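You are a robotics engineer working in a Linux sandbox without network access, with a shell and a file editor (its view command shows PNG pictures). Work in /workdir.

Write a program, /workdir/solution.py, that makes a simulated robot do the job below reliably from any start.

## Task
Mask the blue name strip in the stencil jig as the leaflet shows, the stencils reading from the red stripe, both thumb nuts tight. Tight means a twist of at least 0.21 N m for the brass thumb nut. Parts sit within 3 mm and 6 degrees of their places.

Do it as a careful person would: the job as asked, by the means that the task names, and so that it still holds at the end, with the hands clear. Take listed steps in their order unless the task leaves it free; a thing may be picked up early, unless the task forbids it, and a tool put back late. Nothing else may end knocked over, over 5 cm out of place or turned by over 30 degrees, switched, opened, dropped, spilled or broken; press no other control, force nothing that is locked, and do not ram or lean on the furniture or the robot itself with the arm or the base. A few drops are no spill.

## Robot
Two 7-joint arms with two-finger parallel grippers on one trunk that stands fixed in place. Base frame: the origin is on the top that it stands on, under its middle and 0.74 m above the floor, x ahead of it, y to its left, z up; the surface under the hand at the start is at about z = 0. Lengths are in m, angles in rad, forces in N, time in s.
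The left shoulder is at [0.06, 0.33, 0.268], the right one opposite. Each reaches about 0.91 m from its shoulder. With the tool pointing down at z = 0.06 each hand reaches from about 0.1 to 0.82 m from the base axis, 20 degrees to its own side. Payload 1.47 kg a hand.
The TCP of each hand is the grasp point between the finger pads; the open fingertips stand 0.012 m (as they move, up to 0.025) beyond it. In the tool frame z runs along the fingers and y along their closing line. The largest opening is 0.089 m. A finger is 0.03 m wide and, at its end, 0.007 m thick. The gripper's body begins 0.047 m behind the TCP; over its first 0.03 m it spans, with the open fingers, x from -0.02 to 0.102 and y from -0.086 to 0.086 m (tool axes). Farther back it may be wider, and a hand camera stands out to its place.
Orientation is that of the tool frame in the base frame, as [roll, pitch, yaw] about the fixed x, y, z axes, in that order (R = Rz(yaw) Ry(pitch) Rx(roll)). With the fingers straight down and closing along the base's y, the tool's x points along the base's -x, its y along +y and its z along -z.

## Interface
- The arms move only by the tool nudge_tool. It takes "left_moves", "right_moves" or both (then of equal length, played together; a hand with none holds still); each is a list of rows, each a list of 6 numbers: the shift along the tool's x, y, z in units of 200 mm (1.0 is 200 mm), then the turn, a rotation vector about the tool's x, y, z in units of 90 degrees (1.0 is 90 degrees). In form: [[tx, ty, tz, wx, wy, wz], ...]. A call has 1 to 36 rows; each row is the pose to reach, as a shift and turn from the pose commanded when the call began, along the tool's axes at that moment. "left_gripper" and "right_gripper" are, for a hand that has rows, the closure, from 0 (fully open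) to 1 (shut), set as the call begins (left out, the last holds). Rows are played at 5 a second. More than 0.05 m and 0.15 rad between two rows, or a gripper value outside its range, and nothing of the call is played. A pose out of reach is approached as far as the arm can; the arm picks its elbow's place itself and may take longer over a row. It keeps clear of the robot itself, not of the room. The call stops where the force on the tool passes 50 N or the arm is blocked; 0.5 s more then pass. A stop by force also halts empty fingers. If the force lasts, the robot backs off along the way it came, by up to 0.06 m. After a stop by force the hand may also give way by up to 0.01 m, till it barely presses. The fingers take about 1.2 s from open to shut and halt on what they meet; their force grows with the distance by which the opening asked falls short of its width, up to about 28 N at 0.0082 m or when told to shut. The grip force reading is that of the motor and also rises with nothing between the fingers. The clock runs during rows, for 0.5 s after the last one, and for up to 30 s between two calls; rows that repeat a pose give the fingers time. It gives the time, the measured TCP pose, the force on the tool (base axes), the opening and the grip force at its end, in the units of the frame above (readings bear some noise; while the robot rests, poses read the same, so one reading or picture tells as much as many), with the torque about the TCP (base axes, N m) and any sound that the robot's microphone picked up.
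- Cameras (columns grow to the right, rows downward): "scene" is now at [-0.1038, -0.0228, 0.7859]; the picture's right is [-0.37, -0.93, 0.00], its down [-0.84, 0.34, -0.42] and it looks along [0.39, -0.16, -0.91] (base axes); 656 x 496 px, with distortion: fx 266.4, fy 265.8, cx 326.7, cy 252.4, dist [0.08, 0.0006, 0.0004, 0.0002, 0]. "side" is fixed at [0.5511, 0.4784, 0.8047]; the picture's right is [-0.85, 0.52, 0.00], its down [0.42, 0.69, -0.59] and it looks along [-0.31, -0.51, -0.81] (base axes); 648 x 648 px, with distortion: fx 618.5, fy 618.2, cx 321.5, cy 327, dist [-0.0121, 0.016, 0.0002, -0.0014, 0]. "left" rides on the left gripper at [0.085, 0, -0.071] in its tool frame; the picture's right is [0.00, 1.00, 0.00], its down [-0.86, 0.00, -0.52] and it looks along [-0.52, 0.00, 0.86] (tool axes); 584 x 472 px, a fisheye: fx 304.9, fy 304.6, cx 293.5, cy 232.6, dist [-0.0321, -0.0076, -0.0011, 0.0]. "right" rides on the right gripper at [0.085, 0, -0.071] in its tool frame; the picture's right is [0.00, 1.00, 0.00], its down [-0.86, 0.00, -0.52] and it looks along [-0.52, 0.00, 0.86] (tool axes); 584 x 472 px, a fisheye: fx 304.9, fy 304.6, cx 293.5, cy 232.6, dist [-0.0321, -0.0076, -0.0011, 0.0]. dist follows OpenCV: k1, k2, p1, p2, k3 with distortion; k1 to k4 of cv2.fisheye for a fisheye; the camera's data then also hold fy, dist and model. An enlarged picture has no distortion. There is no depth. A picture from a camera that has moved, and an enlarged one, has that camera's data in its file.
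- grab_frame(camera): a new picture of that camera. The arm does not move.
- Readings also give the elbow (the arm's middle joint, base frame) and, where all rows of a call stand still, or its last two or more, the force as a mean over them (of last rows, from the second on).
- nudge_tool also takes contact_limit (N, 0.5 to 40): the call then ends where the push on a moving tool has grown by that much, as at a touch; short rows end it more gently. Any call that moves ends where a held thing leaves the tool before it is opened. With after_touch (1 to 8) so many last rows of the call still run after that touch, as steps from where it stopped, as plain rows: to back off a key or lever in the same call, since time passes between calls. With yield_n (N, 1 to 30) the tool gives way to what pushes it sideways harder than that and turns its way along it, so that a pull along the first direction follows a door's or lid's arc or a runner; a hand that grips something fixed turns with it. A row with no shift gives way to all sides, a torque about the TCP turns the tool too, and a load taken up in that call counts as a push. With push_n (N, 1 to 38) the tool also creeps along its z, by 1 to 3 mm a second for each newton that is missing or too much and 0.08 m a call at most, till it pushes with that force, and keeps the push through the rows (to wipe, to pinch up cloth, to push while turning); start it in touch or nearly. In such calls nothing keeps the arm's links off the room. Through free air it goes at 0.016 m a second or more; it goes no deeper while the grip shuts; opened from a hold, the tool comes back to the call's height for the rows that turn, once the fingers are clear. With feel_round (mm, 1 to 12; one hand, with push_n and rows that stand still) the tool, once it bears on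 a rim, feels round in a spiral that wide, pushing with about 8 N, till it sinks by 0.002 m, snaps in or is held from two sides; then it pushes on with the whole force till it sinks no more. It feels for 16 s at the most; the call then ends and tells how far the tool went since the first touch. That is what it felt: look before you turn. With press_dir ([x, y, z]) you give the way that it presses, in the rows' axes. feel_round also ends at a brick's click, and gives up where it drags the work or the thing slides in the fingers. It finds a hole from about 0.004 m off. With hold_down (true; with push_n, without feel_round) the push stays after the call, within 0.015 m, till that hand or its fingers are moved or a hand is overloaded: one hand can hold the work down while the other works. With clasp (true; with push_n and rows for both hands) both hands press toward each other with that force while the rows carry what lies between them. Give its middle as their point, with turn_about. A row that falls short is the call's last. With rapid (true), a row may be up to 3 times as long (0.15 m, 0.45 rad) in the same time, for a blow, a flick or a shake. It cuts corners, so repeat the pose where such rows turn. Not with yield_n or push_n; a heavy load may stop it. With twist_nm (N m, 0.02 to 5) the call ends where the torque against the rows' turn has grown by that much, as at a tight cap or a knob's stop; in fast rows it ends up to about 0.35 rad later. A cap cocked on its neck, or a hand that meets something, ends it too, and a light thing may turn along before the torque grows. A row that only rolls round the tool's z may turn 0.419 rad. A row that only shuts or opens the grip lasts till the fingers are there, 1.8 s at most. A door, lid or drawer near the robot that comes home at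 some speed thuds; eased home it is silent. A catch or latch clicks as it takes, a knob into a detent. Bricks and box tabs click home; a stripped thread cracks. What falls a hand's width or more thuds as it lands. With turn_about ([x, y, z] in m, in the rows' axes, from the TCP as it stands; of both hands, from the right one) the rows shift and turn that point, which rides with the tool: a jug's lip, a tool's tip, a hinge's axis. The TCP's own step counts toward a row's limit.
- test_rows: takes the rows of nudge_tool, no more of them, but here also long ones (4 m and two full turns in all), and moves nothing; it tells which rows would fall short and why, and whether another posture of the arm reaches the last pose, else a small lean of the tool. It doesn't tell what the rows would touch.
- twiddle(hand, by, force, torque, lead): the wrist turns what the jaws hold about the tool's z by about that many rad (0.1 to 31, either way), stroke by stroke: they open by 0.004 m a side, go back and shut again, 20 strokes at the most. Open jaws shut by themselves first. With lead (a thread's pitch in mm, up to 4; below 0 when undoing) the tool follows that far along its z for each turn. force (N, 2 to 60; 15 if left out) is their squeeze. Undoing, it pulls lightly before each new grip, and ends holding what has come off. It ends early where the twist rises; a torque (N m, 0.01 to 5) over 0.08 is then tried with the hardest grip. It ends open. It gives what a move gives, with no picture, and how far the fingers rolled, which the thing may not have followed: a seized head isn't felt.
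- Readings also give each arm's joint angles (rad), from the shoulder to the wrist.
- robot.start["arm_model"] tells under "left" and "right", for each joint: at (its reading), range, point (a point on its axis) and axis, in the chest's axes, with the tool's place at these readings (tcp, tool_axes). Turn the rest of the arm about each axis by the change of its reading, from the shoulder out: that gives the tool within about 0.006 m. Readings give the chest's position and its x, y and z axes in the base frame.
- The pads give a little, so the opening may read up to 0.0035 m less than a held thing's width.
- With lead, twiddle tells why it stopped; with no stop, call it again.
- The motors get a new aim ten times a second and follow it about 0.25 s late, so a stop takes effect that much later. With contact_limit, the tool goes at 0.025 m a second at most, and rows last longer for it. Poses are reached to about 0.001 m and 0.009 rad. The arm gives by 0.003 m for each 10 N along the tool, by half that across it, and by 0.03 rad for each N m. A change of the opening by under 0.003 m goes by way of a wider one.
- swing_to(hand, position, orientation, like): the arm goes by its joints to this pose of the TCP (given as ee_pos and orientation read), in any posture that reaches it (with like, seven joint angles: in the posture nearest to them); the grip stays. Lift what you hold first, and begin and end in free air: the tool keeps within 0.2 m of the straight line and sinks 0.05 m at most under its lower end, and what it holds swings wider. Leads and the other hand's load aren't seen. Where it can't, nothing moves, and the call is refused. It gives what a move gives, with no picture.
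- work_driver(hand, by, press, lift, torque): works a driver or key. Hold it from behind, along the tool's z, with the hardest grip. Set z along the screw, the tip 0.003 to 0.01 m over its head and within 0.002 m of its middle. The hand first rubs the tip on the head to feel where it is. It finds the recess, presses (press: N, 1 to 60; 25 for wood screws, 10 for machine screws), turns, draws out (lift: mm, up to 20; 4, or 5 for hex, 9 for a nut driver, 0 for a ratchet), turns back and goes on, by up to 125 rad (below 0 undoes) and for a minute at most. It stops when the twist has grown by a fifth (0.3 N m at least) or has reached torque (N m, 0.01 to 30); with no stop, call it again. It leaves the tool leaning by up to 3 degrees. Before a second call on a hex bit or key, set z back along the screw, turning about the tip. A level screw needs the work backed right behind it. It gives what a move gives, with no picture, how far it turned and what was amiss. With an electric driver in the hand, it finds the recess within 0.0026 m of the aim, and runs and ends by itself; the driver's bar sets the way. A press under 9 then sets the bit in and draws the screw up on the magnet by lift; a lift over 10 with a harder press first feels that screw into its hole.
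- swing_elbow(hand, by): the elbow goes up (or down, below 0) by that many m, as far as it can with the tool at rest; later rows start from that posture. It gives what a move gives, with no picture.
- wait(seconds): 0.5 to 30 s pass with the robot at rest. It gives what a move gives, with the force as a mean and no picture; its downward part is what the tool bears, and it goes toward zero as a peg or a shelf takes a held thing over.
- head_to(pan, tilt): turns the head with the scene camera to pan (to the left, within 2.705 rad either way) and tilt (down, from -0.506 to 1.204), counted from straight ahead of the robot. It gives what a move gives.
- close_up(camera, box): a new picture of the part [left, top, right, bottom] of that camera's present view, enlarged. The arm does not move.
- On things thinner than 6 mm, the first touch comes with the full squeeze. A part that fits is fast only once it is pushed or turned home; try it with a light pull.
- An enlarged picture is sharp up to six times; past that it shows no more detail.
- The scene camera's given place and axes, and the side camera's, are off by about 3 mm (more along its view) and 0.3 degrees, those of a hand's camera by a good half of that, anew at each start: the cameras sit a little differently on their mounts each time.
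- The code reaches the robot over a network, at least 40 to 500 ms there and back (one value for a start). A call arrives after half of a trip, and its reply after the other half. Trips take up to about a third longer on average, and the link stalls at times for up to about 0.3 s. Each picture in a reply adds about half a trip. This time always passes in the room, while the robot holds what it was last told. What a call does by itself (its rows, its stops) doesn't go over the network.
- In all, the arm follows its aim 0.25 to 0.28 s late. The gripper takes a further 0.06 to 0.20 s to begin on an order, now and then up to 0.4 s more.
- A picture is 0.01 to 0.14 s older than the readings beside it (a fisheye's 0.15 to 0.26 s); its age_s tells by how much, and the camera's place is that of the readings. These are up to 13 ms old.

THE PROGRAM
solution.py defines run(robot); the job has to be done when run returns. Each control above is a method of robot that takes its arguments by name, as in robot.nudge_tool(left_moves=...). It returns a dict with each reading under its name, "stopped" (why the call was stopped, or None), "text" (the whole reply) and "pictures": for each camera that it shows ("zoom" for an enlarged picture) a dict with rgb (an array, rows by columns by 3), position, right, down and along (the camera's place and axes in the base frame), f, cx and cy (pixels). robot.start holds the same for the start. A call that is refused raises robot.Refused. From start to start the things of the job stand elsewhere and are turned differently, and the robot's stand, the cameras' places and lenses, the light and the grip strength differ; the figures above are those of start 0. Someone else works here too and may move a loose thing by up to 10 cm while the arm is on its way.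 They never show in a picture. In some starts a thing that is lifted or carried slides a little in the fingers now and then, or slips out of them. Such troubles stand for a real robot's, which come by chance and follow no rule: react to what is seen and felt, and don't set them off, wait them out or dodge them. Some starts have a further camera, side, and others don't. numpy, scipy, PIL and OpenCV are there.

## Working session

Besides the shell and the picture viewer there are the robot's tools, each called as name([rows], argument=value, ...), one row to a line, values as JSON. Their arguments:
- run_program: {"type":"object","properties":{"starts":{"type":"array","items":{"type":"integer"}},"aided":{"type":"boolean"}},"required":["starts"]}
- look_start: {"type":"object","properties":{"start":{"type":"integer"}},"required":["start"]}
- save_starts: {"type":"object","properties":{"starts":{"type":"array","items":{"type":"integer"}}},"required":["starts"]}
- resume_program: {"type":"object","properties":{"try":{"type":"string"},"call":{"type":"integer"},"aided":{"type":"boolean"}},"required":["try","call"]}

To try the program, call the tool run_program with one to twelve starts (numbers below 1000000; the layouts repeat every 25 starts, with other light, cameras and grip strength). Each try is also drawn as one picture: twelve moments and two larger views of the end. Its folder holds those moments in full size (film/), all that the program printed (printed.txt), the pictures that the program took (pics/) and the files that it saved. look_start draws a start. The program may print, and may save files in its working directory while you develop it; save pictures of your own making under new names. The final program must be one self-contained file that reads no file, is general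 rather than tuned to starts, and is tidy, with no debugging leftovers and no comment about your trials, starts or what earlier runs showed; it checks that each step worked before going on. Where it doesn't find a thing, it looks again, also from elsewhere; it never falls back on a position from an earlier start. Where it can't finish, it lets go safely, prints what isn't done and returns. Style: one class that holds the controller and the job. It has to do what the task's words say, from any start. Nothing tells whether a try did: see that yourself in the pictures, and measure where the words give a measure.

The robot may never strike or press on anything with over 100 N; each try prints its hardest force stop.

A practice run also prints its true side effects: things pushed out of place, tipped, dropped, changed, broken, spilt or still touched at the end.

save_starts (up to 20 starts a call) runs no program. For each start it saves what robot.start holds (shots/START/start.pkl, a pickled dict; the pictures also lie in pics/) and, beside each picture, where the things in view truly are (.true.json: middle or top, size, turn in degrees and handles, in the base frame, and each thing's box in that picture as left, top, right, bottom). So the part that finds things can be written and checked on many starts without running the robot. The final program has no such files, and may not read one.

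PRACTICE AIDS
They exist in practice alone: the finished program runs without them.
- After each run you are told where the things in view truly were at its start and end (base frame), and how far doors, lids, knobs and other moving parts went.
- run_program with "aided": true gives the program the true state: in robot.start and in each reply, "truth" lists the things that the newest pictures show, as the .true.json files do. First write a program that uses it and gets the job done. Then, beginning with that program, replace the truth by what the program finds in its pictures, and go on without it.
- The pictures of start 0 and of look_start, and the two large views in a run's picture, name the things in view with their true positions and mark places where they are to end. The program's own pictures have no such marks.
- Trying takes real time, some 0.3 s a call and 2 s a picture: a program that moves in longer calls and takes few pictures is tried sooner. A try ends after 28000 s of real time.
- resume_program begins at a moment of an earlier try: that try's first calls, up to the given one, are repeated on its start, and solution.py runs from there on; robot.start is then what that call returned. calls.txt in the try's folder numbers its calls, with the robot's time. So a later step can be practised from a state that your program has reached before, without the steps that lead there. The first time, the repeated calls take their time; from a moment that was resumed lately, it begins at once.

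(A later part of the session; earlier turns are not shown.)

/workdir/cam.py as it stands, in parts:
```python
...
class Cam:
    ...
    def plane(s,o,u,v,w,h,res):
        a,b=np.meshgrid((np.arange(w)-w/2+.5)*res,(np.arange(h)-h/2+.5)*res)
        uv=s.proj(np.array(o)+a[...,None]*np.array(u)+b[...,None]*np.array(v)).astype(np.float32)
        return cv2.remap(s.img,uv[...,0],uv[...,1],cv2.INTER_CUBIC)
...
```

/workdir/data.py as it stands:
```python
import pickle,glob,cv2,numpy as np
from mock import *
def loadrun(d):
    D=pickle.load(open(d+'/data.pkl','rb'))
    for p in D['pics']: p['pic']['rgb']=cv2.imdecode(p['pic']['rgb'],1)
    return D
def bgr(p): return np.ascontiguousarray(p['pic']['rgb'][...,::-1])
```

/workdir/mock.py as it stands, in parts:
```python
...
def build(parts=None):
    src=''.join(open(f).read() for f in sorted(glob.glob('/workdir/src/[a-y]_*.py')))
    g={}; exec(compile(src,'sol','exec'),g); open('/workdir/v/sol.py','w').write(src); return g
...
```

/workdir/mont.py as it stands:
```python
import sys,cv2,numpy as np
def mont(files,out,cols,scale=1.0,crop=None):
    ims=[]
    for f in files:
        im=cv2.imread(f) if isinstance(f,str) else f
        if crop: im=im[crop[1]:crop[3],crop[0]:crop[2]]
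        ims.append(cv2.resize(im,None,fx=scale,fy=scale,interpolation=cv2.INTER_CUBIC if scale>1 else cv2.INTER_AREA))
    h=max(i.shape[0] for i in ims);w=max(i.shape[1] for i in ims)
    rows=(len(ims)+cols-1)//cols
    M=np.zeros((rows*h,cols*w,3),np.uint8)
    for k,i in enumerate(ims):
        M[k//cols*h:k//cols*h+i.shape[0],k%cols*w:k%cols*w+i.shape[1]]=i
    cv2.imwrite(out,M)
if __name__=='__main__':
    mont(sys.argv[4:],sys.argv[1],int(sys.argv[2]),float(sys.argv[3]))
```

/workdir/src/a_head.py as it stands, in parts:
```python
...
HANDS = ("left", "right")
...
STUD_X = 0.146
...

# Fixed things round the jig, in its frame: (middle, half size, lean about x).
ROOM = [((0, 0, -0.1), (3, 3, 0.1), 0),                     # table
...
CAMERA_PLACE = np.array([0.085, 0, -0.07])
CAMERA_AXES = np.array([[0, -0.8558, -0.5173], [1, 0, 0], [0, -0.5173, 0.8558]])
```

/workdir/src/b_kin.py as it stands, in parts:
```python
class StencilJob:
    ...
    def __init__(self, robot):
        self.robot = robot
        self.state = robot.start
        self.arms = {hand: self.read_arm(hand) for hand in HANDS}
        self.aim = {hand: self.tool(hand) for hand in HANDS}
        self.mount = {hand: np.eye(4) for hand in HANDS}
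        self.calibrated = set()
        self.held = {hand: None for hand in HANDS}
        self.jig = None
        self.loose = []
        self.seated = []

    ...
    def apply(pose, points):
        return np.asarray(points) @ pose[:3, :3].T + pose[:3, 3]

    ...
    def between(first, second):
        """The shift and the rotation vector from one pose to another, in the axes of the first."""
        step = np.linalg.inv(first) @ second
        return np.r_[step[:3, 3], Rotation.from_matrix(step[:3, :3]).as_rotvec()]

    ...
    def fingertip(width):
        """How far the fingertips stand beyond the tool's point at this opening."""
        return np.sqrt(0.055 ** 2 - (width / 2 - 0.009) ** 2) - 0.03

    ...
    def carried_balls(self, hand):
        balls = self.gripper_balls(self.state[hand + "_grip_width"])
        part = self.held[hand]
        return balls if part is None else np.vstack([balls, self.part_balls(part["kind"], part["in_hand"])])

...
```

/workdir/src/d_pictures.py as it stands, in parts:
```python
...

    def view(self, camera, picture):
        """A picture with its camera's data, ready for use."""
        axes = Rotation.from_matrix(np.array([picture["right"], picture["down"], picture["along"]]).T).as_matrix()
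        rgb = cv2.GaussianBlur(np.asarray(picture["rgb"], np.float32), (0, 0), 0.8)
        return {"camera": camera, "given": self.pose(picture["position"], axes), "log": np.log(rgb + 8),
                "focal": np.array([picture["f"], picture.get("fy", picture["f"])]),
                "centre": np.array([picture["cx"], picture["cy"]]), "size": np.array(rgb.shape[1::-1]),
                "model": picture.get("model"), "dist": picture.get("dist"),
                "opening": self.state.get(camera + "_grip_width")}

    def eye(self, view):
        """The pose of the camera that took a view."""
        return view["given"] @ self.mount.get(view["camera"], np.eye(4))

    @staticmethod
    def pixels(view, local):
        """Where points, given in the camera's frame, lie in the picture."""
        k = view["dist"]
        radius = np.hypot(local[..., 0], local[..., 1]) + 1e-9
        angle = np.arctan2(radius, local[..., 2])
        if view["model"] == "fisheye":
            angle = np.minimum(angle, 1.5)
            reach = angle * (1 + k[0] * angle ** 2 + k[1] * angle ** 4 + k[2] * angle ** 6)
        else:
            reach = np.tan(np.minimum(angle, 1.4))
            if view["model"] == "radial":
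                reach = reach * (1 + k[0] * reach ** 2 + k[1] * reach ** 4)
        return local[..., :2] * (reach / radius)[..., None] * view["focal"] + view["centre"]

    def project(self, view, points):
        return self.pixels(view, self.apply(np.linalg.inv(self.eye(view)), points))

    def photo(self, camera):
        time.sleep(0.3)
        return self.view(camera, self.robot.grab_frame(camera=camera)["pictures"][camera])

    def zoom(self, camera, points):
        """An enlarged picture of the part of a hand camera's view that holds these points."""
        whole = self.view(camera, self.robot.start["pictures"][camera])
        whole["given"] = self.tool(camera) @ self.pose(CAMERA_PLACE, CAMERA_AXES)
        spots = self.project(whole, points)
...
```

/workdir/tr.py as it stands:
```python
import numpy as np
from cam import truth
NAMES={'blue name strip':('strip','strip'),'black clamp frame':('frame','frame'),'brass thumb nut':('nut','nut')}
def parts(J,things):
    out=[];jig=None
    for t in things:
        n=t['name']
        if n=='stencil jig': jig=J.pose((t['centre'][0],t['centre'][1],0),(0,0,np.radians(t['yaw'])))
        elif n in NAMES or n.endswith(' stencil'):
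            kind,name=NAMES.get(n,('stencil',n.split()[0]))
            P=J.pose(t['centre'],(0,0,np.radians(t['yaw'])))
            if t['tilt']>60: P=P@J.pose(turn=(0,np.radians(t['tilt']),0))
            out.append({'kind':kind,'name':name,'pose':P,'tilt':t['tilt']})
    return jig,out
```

View /workdir/v/a.png

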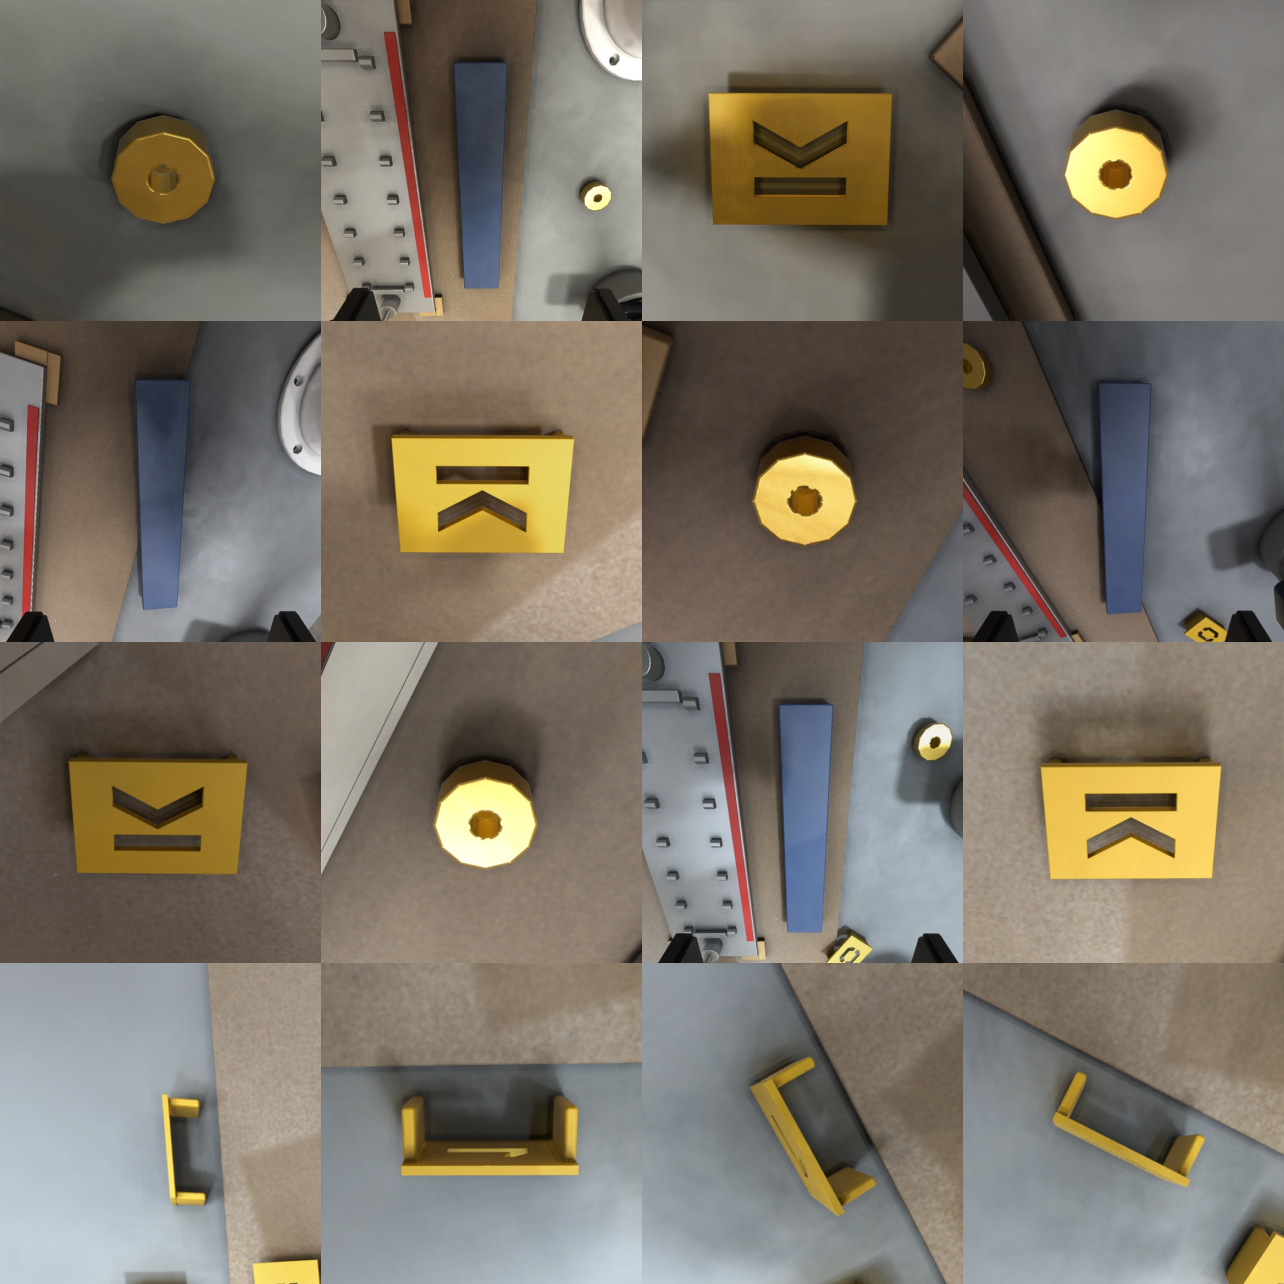

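```bash
cd /workdir && python3 - <<'EOF'
s=open('src/d_pictures.py').read()
i=s.index('    def view('); j=s.index('    def photo(')
s=s[:i]+'''    def view(self, camera, picture):
        """A picture with its camera's data, ready for use."""
        axes = Rotation.from_matrix(np.array([picture["right"], picture["down"], picture["along"]]).T).as_matrix()
        rgb = cv2.GaussianBlur(np.asarray(picture["rgb"], np.float32), (0, 0), 0.7)
        k, reach = picture.get("dist"), np.tan(ANGLES)
        if picture.get("model") == "fisheye":
            reach = ANGLES * (1 + k[0] * ANGLES ** 2 + k[1] * ANGLES ** 4 + k[2] * ANGLES ** 6)
        elif k is not None:
            reach = np.maximum.accumulate(reach * (1 + k[0] * reach ** 2 + k[1] * reach ** 4))
        return {"camera": camera, "given": self.pose(picture["position"], axes), "rgb": rgb, "reach": reach,
                "focal": np.array([picture["f"], picture.get("fy", picture["f"])]),
                "centre": np.array([picture["cx"], picture["cy"]]), "size": np.array(rgb.shape[1::-1]),
                "round": picture.get("model") == "fisheye", "opening": self.state.get(camera + "_grip_width")}

    def eye(self, view):
        """The pose of the camera that took a view."""
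        return view["given"] @ self.mount.get(view["camera"], np.eye(4))

    def project(self, view, points):
        local = self.apply(np.linalg.inv(self.eye(view)), points)
        radius = np.hypot(local[..., 0], local[..., 1]) + 1e-9
        reach = np.interp(np.arctan2(radius, local[..., 2]), ANGLES, view["reach"])
        return local[..., :2] * (reach / radius)[..., None] * view["focal"] + view["centre"]

    def rays(self, view, spots):
        flat = (np.asarray(spots, float) - view["centre"]) / view["focal"]
        reach = np.linalg.norm(flat, axis=-1, keepdims=True) + 1e-9
        angle = np.interp(reach, view["reach"], ANGLES)
        return np.concatenate([flat / reach * np.sin(angle), np.cos(angle)], -1) @ self.eye(view)[:3, :3].T

    def ground(self, view, spots, height):
        """Where the lines of sight through some spots of a picture meet a level plane."""
        rays, eye = self.rays(view, spots), self.eye(view)[:3, 3]
        return eye + rays * ((height - eye[2]) / np.minimum(rays[..., 2:], -0.01))

    @staticmethod
    def colours(view, spots):
        spots = spots.astype(np.float32)
        return cv2.remap(view["rgb"], spots[..., 0], spots[..., 1], cv2.INTER_LINEAR, borderMode=cv2.BORDER_REPLICATE)

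    @staticmethod
    def cue(kind, rgb):
        """How much colours look like those of a kind of part; glare counts toward brass."""
        glare = 0.8 * np.clip((rgb[..., :2].min(-1) - 235) / 15, 0, 1) if kind == "nut" else 0
        return np.log(rgb + 10) @ np.array(CUES[kind], np.float32) + glare

    def in_sight(self, view, points):
        """Whether points lie within a picture and are not behind the gripper that carries its camera."""
        spots = self.project(view, points)
        seen = ((spots > 3) & (spots < view["size"] - 4)).all(-1)
        if view["camera"] in HANDS:
            eye = self.eye(view)
            tool = view["given"] @ np.linalg.inv(self.pose(CAMERA_PLACE, CAMERA_AXES))
            gap, tip = view["opening"] / 2, self.fingertip(view["opening"])
            boxes = [(-0.03, 0.03, -0.1, 0.1, -0.12, -0.045)]
            for side in (1, -1):
                boxes += [(-0.016, 0.016, *sorted(side * np.array([gap + 0.0005, gap + 0.014])), -0.05, tip + 0.001),
                          (-0.02, 0.02, *sorted(side * np.array([gap + 0.004, gap + 0.045])), -0.08, tip - 0.034)]
            solids = self.solids([(self.rectangle(*box[:4]), *box[4:]) for box in boxes])
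            seen &= ~self.blocked(solids, tool, points, eye[:3, 3])
            if view["round"]:
                seen &= np.linalg.norm(spots - view["centre"], axis=-1) < 0.97 * view["focal"][0]
        return seen

'''+s[j:]
open('src/d_pictures.py','w').write(s)
s=open('src/a_head.py').read()
s=s.replace('''# Fixed things round''','''# The stencils' cut-outs in millimetres, upright as they are read.
GLYPHS = {"arrow": [[(-9, -13), (12, 0), (-9, 13)]],
          "one": [[(5, 14), (-1, 14), (-8, 8), (-8, 3), (-1, 7), (-1, -14), (5, -14)]],
          "zero": [[(side * x, side * y) for x, y in ((1.5, -14), (6, -14), (11, -9), (11, 9), (6, 14), (1.5, 14),
                                                      (1.5, 9), (6, 6.5), (6, -6.5), (1.5, -9))] for side in (1, -1)],
          "letter": [[(-10.5, -14), (-5, -14), (-5, 14), (-10.5, 14)],
                     [(-2.5, 0), (5, -14), (11.5, -14), (4, 0), (11.5, 14), (5, 14)]],
          "star": [[(0, 13.3), (-4, 4.3), (-13.8, 3.3), (-6.3, -3.3), (-8.5, -12.9), (0, -8), (8.5, -12.9),
                    (6.3, -3.3), (13.8, 3.3), (4, 4.3)]]}

# Weights on the logarithms of red, green and blue that set each thing off from its surroundings.
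CUES = {"stripe": (1, -1, 0), "strip": (-1, 0, 1), "stencil": (0.2, 0.8, -1), "nut": (0.2, 0.8, -1),
        "frame": (-0.8, -0.5, 0.1)}

# Fixed things round''')
s+='''ANGLES = np.linspace(0, 1.45, 1500)
'''
open('src/a_head.py','w').write(s)
s=open('src/b_kin.py').read()
s=s.replace('''        self.jig = None
''','''        self.models = self.build_models()
        self.jig = None
''')
open('src/b_kin.py','w').write(s)
EOF
cat > src/e_fit.py <<'EOF'

    # ------------------------------------------------------------------ shapes and their edges

    @staticmethod
    def rectangle(x0, x1, y0, y1):
        return np.array([(x0, y0), (x1, y0), (x1, y1), (x0, y1)], float)

    @staticmethod
    def polygon(x, radius, corners=16):
        angles = (np.arange(corners) + 0.5) * 2 * np.pi / corners
        return np.c_[x + radius * np.cos(angles), radius * np.sin(angles)]

    @staticmethod
    def solids(prisms):
        """The bounding planes of convex prisms (outline, bottom, top), and where each prism's planes begin."""
        planes = []
        for outline, bottom, top in prisms:
            sides = np.roll(outline, -1, 0) - outline
            normals = sides[:, ::-1] * (1, -1) / np.linalg.norm(sides, axis=1)[:, None]
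            walls = np.c_[normals, np.zeros(len(sides)), (normals * outline).sum(1)]
            planes.append(np.vstack([walls, (0, 0, 1, top), (0, 0, -1, -bottom)]))
        return np.vstack(planes), np.cumsum([0] + [len(group) for group in planes[:-1]])

    def blocked(self, solids, pose, points, eye, beyond=0.0):
        """Whether the lines of sight to points, carried on by a share beyond them, pass through solids."""
        planes, starts = solids
        inverse = np.linalg.inv(pose)
        here = self.apply(inverse, points) @ planes[:, :3].T - planes[:, 3] + 0.0002
        slope = self.apply(inverse, eye) @ planes[:, :3].T - planes[:, 3] + 0.0002 - here
        crossing = -here / np.where(np.abs(slope) < 1e-9, 1e-9, slope)
        enter = np.maximum.reduceat(np.where(slope <= -1e-9, crossing, -beyond), starts, -1)
        leave = np.minimum.reduceat(np.where(slope > -1e-9, crossing, 1), starts, -1)
        return (enter < leave).any(-1)

    def model(self, kind, prisms, spacing, holes=(), body=None):
        """Points along the edges of prisms (outline, bottom, top, weight) and round the mouths of their holes."""
        rows = []

        def add(first, second, normal, other, weight):
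            length = np.linalg.norm(np.subtract(second, first))
            count = int(length / spacing) + 1
            for share in (np.arange(count) + 0.5) / count:
                rows.append([*(np.array(first) * (1 - share) + np.array(second) * share),
                             *np.subtract(second, first) / length, *normal, *other,
                             weight * min(1.0, 1.5 * length / count / spacing)])

        up = np.array([0, 0, 1.0])
        for outline, bottom, top, weight in [*prisms, *[(ring[::-1], None, z, w) for ring, z, w in holes]]:
            ahead = np.roll(outline, -1, 0)
            normals = np.cross(np.c_[ahead - outline, np.zeros(len(outline))], up)
            normals /= np.linalg.norm(normals, axis=1)[:, None]
            for i, (a, b) in enumerate(zip(outline, ahead)):
                add((*a, top), (*b, top), normals[i], up * (np.sign(top) if bottom is None else 1), weight)
                if bottom is not None:
                    add((*a, bottom), (*b, bottom), normals[i], -up, 0.4 * weight)
                    add((*a, bottom), (*a, top), normals[i], normals[i - 1], 0.4 * weight)
        rows = np.array(rows)
        return {"kind": kind, "points": rows[:, :3], "along": rows[:, 3:6], "normals": rows[:, 6:12].reshape(-1, 2, 3),
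                "weight": rows[:, 12], "solids": self.solids([prism[:3] for prism in body or prisms]),
                "corners": np.array([(*xy, z) for outline, *levels, _ in prisms for xy in outline for z in levels])}

    def build_models(self):
        box, ring = self.rectangle, self.polygon
        stencil = [(box(-0.0195, 0.0195, -0.0265, 0.0265), 0.007, 0.01, 1),
                   (box(-0.0145, 0.0145, 0.0226, 0.0263), -0.0095, 0.007, 0.25),
                   (box(-0.0145, 0.0145, -0.0263, -0.0226), -0.0095, 0.007, 0.25)]
        bars = [box(-0.165, 0.165, 0.019, 0.04), box(-0.165, 0.165, -0.04, -0.019),
                box(0.116, 0.165, -0.04, 0.04), box(-0.165, -0.116, -0.04, 0.04)]
        stripe = (box(-0.14, 0.14, -0.054, -0.044), 0.021, 0.0215, 1)
        jig = [stripe, (box(-0.17, 0.17, -0.055, 0.055), 0.009, 0.021, 0.6)]
        for x in (-1, 1):
            jig += [(box(0.125 * x - 0.004, 0.125 * x + 0.004, -0.02, 0.02), 0.021, 0.029, 1),
                    (ring(STUD_X * x, 0.011), 0.021, 0.043, 2)]
        models = {
            "stripe": self.model("stripe", [stripe], 0.004),
            "jig": self.model("stripe", jig, 0.005),
            "strip": self.model("strip", [(box(-0.12, 0.12, -0.022, 0.022), -0.0095, 0.0095, 1)], 0.005),
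            "stencil": self.model("stencil", stencil, 0.003),
            "frame": self.model("frame", [(box(-0.165, 0.165, -0.04, 0.04), -0.005, 0.005, 1)], 0.006,
                                [(box(-0.116, 0.116, -0.019, 0.019), 0.005, 1), (ring(STUD_X, 0.005, 8), 0.005, 1),
                                 (ring(-STUD_X, 0.005, 8), 0.005, 1)], [(bar, -0.005, 0.005) for bar in bars]),
            "nut": self.model("nut", [(ring(0, 0.015, 12), -0.0035, 0.0085, 1), (ring(0, 0.009), -0.0085, -0.0035, 1)],
                              0.002, [(ring(0, 0.0045, 12), 0.0085, 0.6), (ring(0, 0.0045, 12), -0.0085, 0.6)])}
        for name, rings in GLYPHS.items():
            models[name] = self.model("stencil", stencil, 0.003, [(np.array(r) / 1000, 0.01, 1) for r in rings])
        return models

    def edge_offsets(self, view, model, pose, radius, by_colour):
        """For the visible points of a model: how far across its edge the nearest edge of the picture lies.

        By colour, only the outline is used, and only steps away from the part's own colour count.
        Returns the points, the directions across, the offsets, the size of a pixel there and the weights.
        """
        eye = self.eye(view)[:3, 3]
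        points, normals = self.apply(pose, model["points"]), model["normals"] @ pose[:3, :3].T
        sight = (eye - points) / np.linalg.norm(eye - points, axis=1)[:, None]
        across = np.cross(model["along"] @ pose[:3, :3].T, sight)
        length = np.linalg.norm(across, axis=1)
        across *= (np.sign((across * normals.sum(1)).sum(1)) / (length + 1e-9))[:, None]
        facing = (normals * sight[:, None]).sum(2)
        use = (facing.max(1) > 0.03) & (length > 0.25)
        use &= (facing.min(1) < 0) | ((normals[:, 0] * normals[:, 1]).sum(1) < 0.5)
        use[use] = self.in_sight(view, points[use]) & ~self.blocked(model["solids"], pose, points[use], eye)
        for solids, where in view.get("blockers", ()):
            use[use] = ~self.blocked(solids, where, points[use], eye)
        if by_colour:
            use[use] = ~self.blocked(model["solids"], pose, points[use] + 0.0002 * across[use], eye, 1.0)
        points, across, weight = points[use], across[use], model["weight"][use]
        if len(points) < 8:
            return points, across, np.full(len(points), np.nan), np.ones(len(points)), weight
        spots = self.project(view, points)
        drift = (self.project(view, points + 1e-4 * across) - spots) / 1e-4
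        pixel = 1 / (np.linalg.norm(drift, axis=1) + 1e-6)
        offsets = np.arange(-12, 13) * np.maximum(radius / 10, 0.6 * pixel)[:, None]
        profile = self.colours(view, spots[:, None] + offsets[..., None] * drift[:, None])
        if by_colour:
            cue = self.cue(model["kind"], profile)
            step, least = cue[:, :-2] - cue[:, 2:], 0.04
        else:
            step = np.linalg.norm(profile[:, :-2] - profile[:, 2:], axis=2)
            step, least = step / (profile.mean((1, 2))[:, None] + 25), 0.035
        before, peak, after = step[:, :-2], step[:, 1:-1], step[:, 2:]
        offsets = offsets[:, 2:-2]
        nearness = np.exp(-0.5 * (offsets / np.maximum(0.7 * radius, 1.2 * pixel)[:, None]) ** 2)
        merit = np.where((peak >= before) & (peak > after) & (peak > least), np.abs(peak) ** 0.7 * nearness, 0)
        best = np.arange(len(points)), merit.argmax(1)
        shift = 0.5 * (before - after)[best] / np.minimum((before - 2 * peak + after)[best], -1e-9)
        found = offsets[best] + shift * (offsets[:, 1] - offsets[:, 0])
        return points, across, np.where(merit[best] > 0, found, np.nan), pixel, weight

    @staticmethod
    def leverage(frame, points, across):
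        """How the edges' offsets answer to shifts and turns in a frame's axes."""
        return np.c_[across @ frame[:3, :3], np.cross(points - frame[:3, 3], across) @ frame[:3, :3]]

    @staticmethod
    def trust(offsets, pixel, weight, radius):
        """Weights for least squares that leave out missing edges and play down far ones."""
        spread = np.hypot(0.4 * pixel, 0.12 * radius)
        return np.nan_to_num(0.3 * weight / spread ** 2 / (1 + (offsets / (2 * spread)) ** 2) ** 1.5)

    def refine(self, view, model, pose, spread, coarse=(), fine=(), prior=None):
        """Moves a model onto a picture's edges, first by colour and then by all edges, for each search radius.

        The spread tells how far the pose may stray from the prior, in shifts and turns of the prior's axes.
        """
        prior = pose if prior is None else prior
        stiffness = 1 / np.array(spread, float) ** 2
        for by_colour, radius in [(True, r) for r in coarse] + [(False, r) for r in fine]:
            points, across, offsets, pixel, weight = self.edge_offsets(view, model, pose, radius, by_colour)
            frame = self.pose(pose[:3, 3], prior[:3, :3])
            lever, step = self.leverage(frame, points, across), np.zeros(6)
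            for _ in range(4):
                weighted = lever.T * self.trust(offsets - lever @ step, pixel, weight, radius)
                step = np.linalg.solve(weighted @ lever + np.diag(stiffness),
                                       weighted @ np.nan_to_num(offsets) - stiffness * self.between(prior, pose))
            pose = frame @ self.pose(step[:3], step[3:]) @ np.linalg.inv(frame) @ pose
        return pose

    def agreement(self, view, model, pose):
        """The share of a model's visible edges that a picture bears out."""
        _, _, offsets, pixel, weight = self.edge_offsets(view, model, pose, 0.0005, False)
        good = np.nan_to_num(np.exp(-0.5 * (offsets / np.hypot(0.7 * pixel, 0.0002)) ** 2))
        return good @ weight / (weight.sum() + 0.02 * model["weight"].sum())
EOF
cat > viz.py <<'EOF'
from data import *
def draw(J,v,model,pose,img=None,sc=1,by=False):
    if img is None: img=cv2.resize(np.clip(v['rgb'],0,255).astype(np.uint8)[...,::-1],None,fx=sc,fy=sc,interpolation=cv2.INTER_CUBIC)
    P,A,o,px,w=J.edge_offsets(v,model,pose,0.0005,by)
    if len(P):
        for (u,vv),oo,p in zip((J.project(v,P)+0.5)*sc-0.5,o,px):
            c=(0,0,255) if not np.isfinite(oo) else (0,255,0) if abs(oo)<np.hypot(p,0.0003) else (255,0,255)
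            cv2.circle(img,(int(u*16),int(vv*16)),18,c,-1,cv2.LINE_AA,4)
    return img
def mkview(J,p):
    J.state=dict(J.state); J.state[p['camera']+'_grip_width']=p['w']
    return J.view(p['camera'],p['pic'])
RUNS=sorted(glob.glob('/workdir/runs/01[23]_start*'),key=lambda d:int(d.split('start')[1]))
class M2(Mock):
    def __init__(s,D): s.start=D['start']
EOF
cat > t4.py <<'EOF'
from viz import *
from tr import parts
from mont import mont
import time
np.set_printoptions(precision=2,suppress=True,linewidth=150)
g=build(); ims=[]
for d in RUNS[:3]:
    D=loadrun(d); J=g['StencilJob'](M2(D)); jig,_=parts(J,D['truth'])
    for p in D['pics']:
        if p['tag'][0]=='jig':
            v=mkview(J,p); t=time.time()
            P=J.refine(v,J.models['stripe'],jig,(.01,.01,.003,.003,.003,.05),coarse=(.008,.004,.002))
            P=J.refine(v,J.models['jig'],P,(.01,.01,.01,.02,.02,.05),fine=(.003,.002,.002,.001,.001,.0005))
            print(d[-8:],p['camera'],J.between(jig,P)*1000,round(J.agreement(v,J.models['jig'],P),2),round(time.time()-t,3),J.between(p['tool'],v['given'])[:3]*1000)
            ims.append(draw(J,v,J.models['jig'],P,sc=2.4)[:900])
mont([ims[0],ims[7]],'v/a.png',1)
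EOF
python3 t4.py
```

```text
3_start0 right [ -4.28  -3.84  -6.14 -18.58  11.34  -8.86] 0.65 0.02 [ 84.67  -0.18 -70.3 ]
3_start0 right [  0.97  -1.55  -2.64 -13.6   -6.01  -4.14] 0.77 0.018 [ 85.13   0.14 -69.84]
3_start0 right [-0.34 -2.51 -2.85 -5.09 -1.59 -3.44] 0.79 0.018 [ 85.29  -0.17 -70.16]
3_start0 left [-1.58 -1.72 -2.63  4.21  2.58 -0.06] 0.79 0.018 [ 84.46   0.17 -69.98]
3_start0 left [-0.12  0.93 -3.6  -2.8  -1.58  0.03] 0.77 0.017 [ 85.79   0.71 -68.99]
3_start0 left [-1.5   0.3  -2.69 -3.9   1.89 -2.3 ] 0.78 0.018 [ 84.99   0.43 -70.22]
3_start1 right [-0.09  1.58 -3.55  2.09 -3.02  4.95] 0.75 0.018 [ 84.76   0.37 -70.55]
3_start1 right [ -1.2   -1.25  -3.21 -18.69  -0.95   3.4 ] 0.76 0.017 [ 84.98  -0.25 -70.16]
3_start1 right [ -2.05   0.63  -3.82 -11.23  -1.05   4.38] 0.78 0.018 [ 84.78   0.21 -69.73]
3_start1 left [ 0.04 -0.7  -2.37  3.69 -2.2  -0.09] 0.77 0.018 [ 85.25   0.16 -70.02]
3_start1 left [-0.55  1.09 -2.53 -0.78 -2.24 -0.61] 0.76 0.018 [ 84.89  -0.63 -69.97]
3_start1 left [-0.9  -0.09 -2.31 -5.41 -1.4  -1.5 ] 0.76 0.019 [ 85.26   0.11 -69.98]
3_start2 right [-1.41  0.3  -1.91  3.6  -1.08  0.02] 0.79 0.019 [ 84.2    1.3  -69.79]
3_start2 right [ -0.32  -1.86  -1.19 -15.95   0.08  -0.5 ] 0.76 0.018 [ 84.86  -0.31 -69.91]
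3_start2 right [-1.48 -1.41 -1.77 -8.61 -1.46  0.43] 0.77 0.018 [ 84.52   0.09 -69.79]
3_start2 left [  2.6   -4.26 -10.26 -24.7  -42.36  20.16] 0.55 0.019 [ 84.67   0.64 -70.16]
3_start2 left [ 0.94  0.8  -0.65 -1.9   2.96  2.69] 0.78 0.018 [ 84.86  -0.47 -70.3 ]
3_start2 left [ -0.12   0.66  -0.59 -14.01   4.36   1.25] 0.78 0.019 [ 85.46   0.28 -69.93]
```

View /workdir/v/a.png

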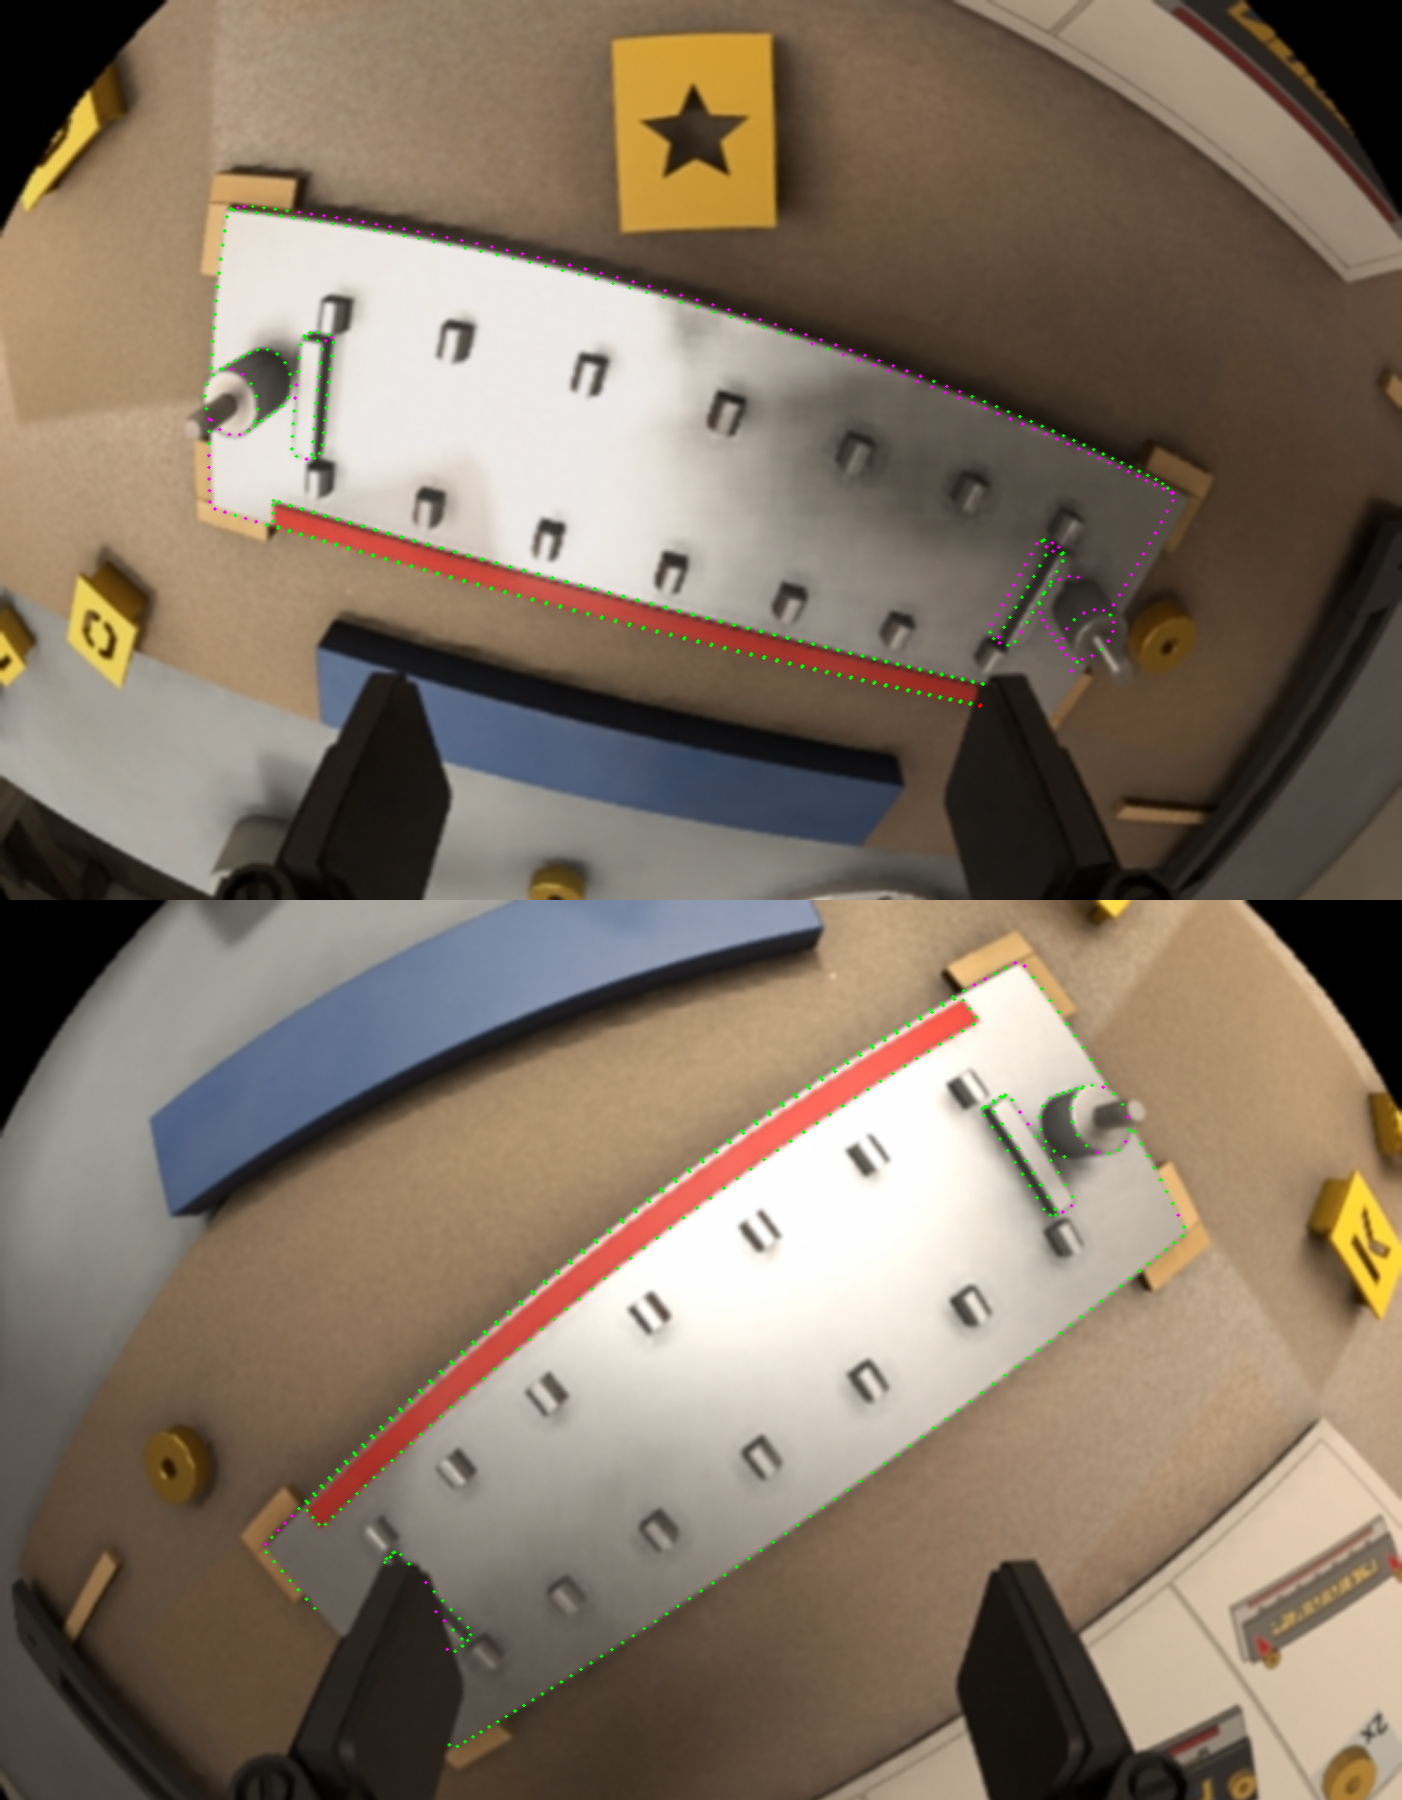

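```bash
cd /workdir && cat > t5.py <<'EOF'
from viz import *
from tr import parts
from mont import mont
import scipy.sparse as sp, scipy.sparse.linalg as spl
np.set_printoptions(precision=2,suppress=True,linewidth=150)
g=build()
USE_TOOL=len(sys.argv)>1
names='ph pl pw sl s0 s1 sh bh b0 b1 bw ch cr f'.split()
th=np.array([0.020,0.17,0.055,0.14,-0.054,-0.044,0.0205,0.028,0.121,0.129,0.02,0.042,0.011,0])
def mk(J,th):
    ph,pl,pw,sl,s0,s1,sh,bh,b0,b1,bw,ch,cr,_=th; box,ring=J.rectangle,J.polygon
    jig=[(box(-sl,sl,s0,s1),sh-0.0003,sh,1),(box(-pl,pl,-pw,pw),0.009,ph,0.6)]
    for x in(-1,1): jig+=[(box(*sorted((b0*x,b1*x)),-bw,bw),ph,bh,1),(ring(0.146*x,cr),ph,ch,2)]
    return J.model('stripe',jig,0.00513)
S=[]
for d in RUNS:
    D=loadrun(d); J=g['StencilJob'](M2(D)); jig,_=parts(J,D['truth']); V=[]
    for p in D['pics']:
        if p['tag'][0]=='jig':
            v=mkview(J,p); v['pic']=p
            if USE_TOOL: v['given']=p['tool']@J.pose(g['CAMERA_PLACE'],g['CAMERA_AXES'])
            v['g0']=v['given'].copy(); v['f0']=v['focal'].copy(); V.append(v)
    J.jig=jig; S.append((J,V,jig.copy()))
print([t['size'] for t in D['truth'] if 'jig' in t['name']])
nt=len(th)
for it,(by,rad) in enumerate([(1,.008),(1,.004),(1,.002),(0,.003),(0,.002),(0,.002),(0,.001),(0,.001),(0,.0005),(0,.0005),(0,.0005)]):
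    J=S[0][0]; m=mk(J,th) if not by else J.models['stripe']; dP=[]
    if not by:
        for k in range(nt-1):
            t2=th.copy(); t2[k]+=1e-6; dP.append((mk(J,t2)['points']-m['points'])/1e-6)
    N=nt+sum(18+6*len(V) for _,V,_ in S); H=np.zeros((N,N)); b=np.zeros(N); o=nt; idx=[]
    H[:nt,:nt]+=np.eye(nt)/(0.003 if it>4 else 1e-5)**2
    for J,V,j0 in S:
        idx.append(o)
        def prior(i,sig,x): H[i+np.arange(6),i+np.arange(6)]+=1/np.array(sig)**2; b[i:i+6]-=x/np.array(sig)**2
        prior(o,(.01,.01,1e-5,1e-5,1e-5,.02),J.between(j0,J.jig))
        for k,h in enumerate(('left','right')): prior(o+6+6*k,[.002]*3+[.003]*3,J.between(np.eye(4),J.mount[h]))
        for k,v in enumerate(V):
            prior(o+18+6*k,[.0003]*3+[.001]*3,J.between(v['g0'],v['given']))
            P,A,r,px,w=J.edge_offsets(v,m,J.jig,rad,by); W=J.trust(r,px,w,rad); r=np.nan_to_num(r)
            Lc=-J.leverage(J.eye(v),P,A); Lt=np.zeros((len(P),nt))
            if not by:
                loc=J.apply(np.linalg.inv(J.jig),P); ii=[np.argmin(np.abs(m['points']-l).sum(1)) for l in loc]
                for kk in range(nt-1): Lt[:,kk]=((dP[kk][ii]@J.jig[:3,:3].T)*A).sum(1)
                uv=J.project(v,P); dr=(J.project(v,P+1e-4*A)-uv)/1e-4; e=J.eye(v)[:3,3]; s_=(P-e)/np.linalg.norm(P-e,axis=1)[:,None]
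                Lt[:,-1]=((J.rays(v,v['centre']+(uv-v['centre'])*1.001)-s_)*A).sum(1)*np.linalg.norm(P-e,axis=1)/0.001
            L=np.c_[Lt,J.leverage(J.jig,P,A),Lc,Lc]; ii=np.r_[:nt,o:o+6,o+6+6*(v['camera']=='right')+np.arange(6),o+18+6*k+np.arange(6)]
            H[np.ix_(ii,ii)]+=(L.T*W)@L; b[ii]+=(L.T*W)@r
        o+=18+6*len(V)
    x=np.linalg.solve(H,b); th=th+x[:nt]
    for (J,V,j0),o in zip(S,idx):
        st=lambda i:J.pose(x[i:i+3],x[i+3:i+6])
        J.jig=J.jig@st(o)
        for k,h in enumerate(('left','right')): J.mount[h]=J.mount[h]@st(o+6+6*k)
        for k,v in enumerate(V): v['given']=v['given']@st(o+18+6*k); v['focal']=v['f0']*(1+th[-1])
print({n:round(float(t*1000),2) for n,t in zip(names,th)})
E=[];M=[]
for J,V,j0 in S:
    print(J.between(j0,J.jig)[[0,1,5]]*1000,J.between(np.eye(4),J.mount['left'])*1000,J.between(np.eye(4),J.mount['right'])*1000,np.array([J.agreement(v,m,J.jig) for v in V]))
    E+=[J.between(v['g0'],v['given'])*1000 for v in V]; M+=[J.between(np.eye(4),J.mount[h])*1000 for h in('left','right')]
print('view noise',np.std(E,0),'mount mean',np.mean(M,0),np.std(M,0))
J,V,_=S[0]; mont([draw(J,V[0],m,J.jig,sc=2.4)[:900],draw(J,V[4],m,J.jig,sc=2.4)[:900]],'v/a.png',1)
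EOF
python3 t5.py; python3 t5.py tool | grep -E "^\{|view noise"
```

```text
[[0.34, 0.11, 0.054]]
{'ph': 21.78, 'pl': 169.32, 'pw': 54.45, 'sl': 140.65, 's0': -54.43, 's1': -43.93, 'sh': 22.06, 'bh': 28.89, 'b0': 120.84, 'b1': 128.26, 'bw': 19.38, 'ch': 43.55, 'cr': 11.15, 'f': -6.44}
[-0.47 -0.23 -1.13] [ 0.29 -0.51 -1.32 -0.54  1.87  1.42] [ 1.51  0.35 -0.83 -1.95  2.27 -1.31] [0.84 0.89 0.83 0.87 0.9  0.86]
[0.02 0.36 1.73] [-0.41 -0.63 -0.72 -1.87  1.09 -1.9 ] [-0.41  2.25 -1.14 -1.42 -0.64  2.22] [0.82 0.88 0.84 0.84 0.89 0.85]
[-0.21 -0.22  1.33] [ 1.46  0.48  1.3   1.92 -0.83  0.96] [ 0.78  1.06  0.49 -1.41  0.57 -1.21] [0.84 0.87 0.84 0.87 0.91 0.86]
[-0.42  0.71  1.35] [ 1.14 -2.03 -5.05  1.43  0.44 -1.  ] [ 0.66  1.52 -0.25 -0.78  1.22  1.36] [0.78 0.88 0.82 0.87 0.9  0.87]
[-0.99 -1.4   3.08] [0. 0. 0. 0. 0. 0.] [-0.18 -0.19  1.22 -3.98  2.17  0.76] [0.65 0.85 0.65]
[-0.24 -0.59 -0.98] [-1.46  0.42 -3.82  0.08 -2.32  1.82] [-0.21  0.94  1.32 -3.31  3.96 -1.12] [0.81 0.87 0.81 0.47 0.6  0.54]
[ 0.16 -0.61  1.7 ] [ 0.56  0.3  -0.61 -0.78  3.61 -0.61] [ 1.99 -0.24  1.03  1.71  4.63  2.86] [0.81 0.88 0.82 0.89 0.91 0.87]
[-0.47 -0.38  0.5 ] [ 1.54 -0.76  0.67  0.87  1.64  1.39] [ 1.44  1.91  2.14  0.72  3.13 -0.22] [0.88 0.89 0.86 0.87 0.92 0.86]
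[-0.61 -0.3   0.12] [ 0.64 -0.57  1.01 -1.77  2.87  1.44] [ 1.55  1.14  1.55  4.59 -0.12 -0.81] [0.84 0.88 0.82 0.85 0.91 0.85]
[-0.47  0.14 -1.18] [-1.63 -1.22  1.52 -0.41  0.66  1.2 ] [ 1.43  0.3   1.43  1.74 -0.73 -1.24] [0.76 0.88 0.82 0.86 0.9  0.86]
[0.31 0.14 1.45] [-1.21 -1.8   2.77 -0.87 -1.5   0.89] [ 1.32  1.54 -0.26 -1.2   0.57 -1.18] [0.85 0.89 0.85 0.86 0.9  0.86]
[ 0.52 -0.18  2.42] [-1.16  0.3  -1.01 -0.95  0.09  0.44] [ 0.5   0.78  1.33  0.87  0.68 -0.09] [0.8  0.86 0.81 0.86 0.91 0.87]
[-0.04 -0.34 -0.22] [ 0.51  0.4   2.4  -1.03 -1.23 -0.67] [ 0.99 -0.37  1.1  -0.42  1.58  0.63] [0.83 0.89 0.85 0.88 0.9  0.87]
[ 0.25  0.1  -0.81] [ 0.41 -1.82  1.69 -0.01 -2.61 -1.09] [ 0.68  0.29 -5.94  2.69  2.3   0.83] [0.79 0.87 0.83 0.67 0.87 0.66]
view noise [0.1  0.11 0.18 0.39 0.36 0.42] mount mean [ 0.46  0.14  0.07 -0.22  0.91  0.21] [0.97 1.07 2.06 1.77 1.8  1.24]
{'ph': 21.89, 'pl': 169.33, 'pw': 54.45, 'sl': 140.65, 's0': -54.42, 's1': -43.92, 'sh': 22.21, 'bh': 29.04, 'b0': 120.85, 'b1': 128.27, 'bw': 19.38, 'ch': 43.68, 'cr': 11.14, 'f': -6.28}
view noise [0.13 0.13 0.15 0.36 0.48 0.77] mount mean [ 0.56  0.29  0.06  0.55  0.1  -0.06] [1.07 1.1  2.08 1.78 2.04 1.45]
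```

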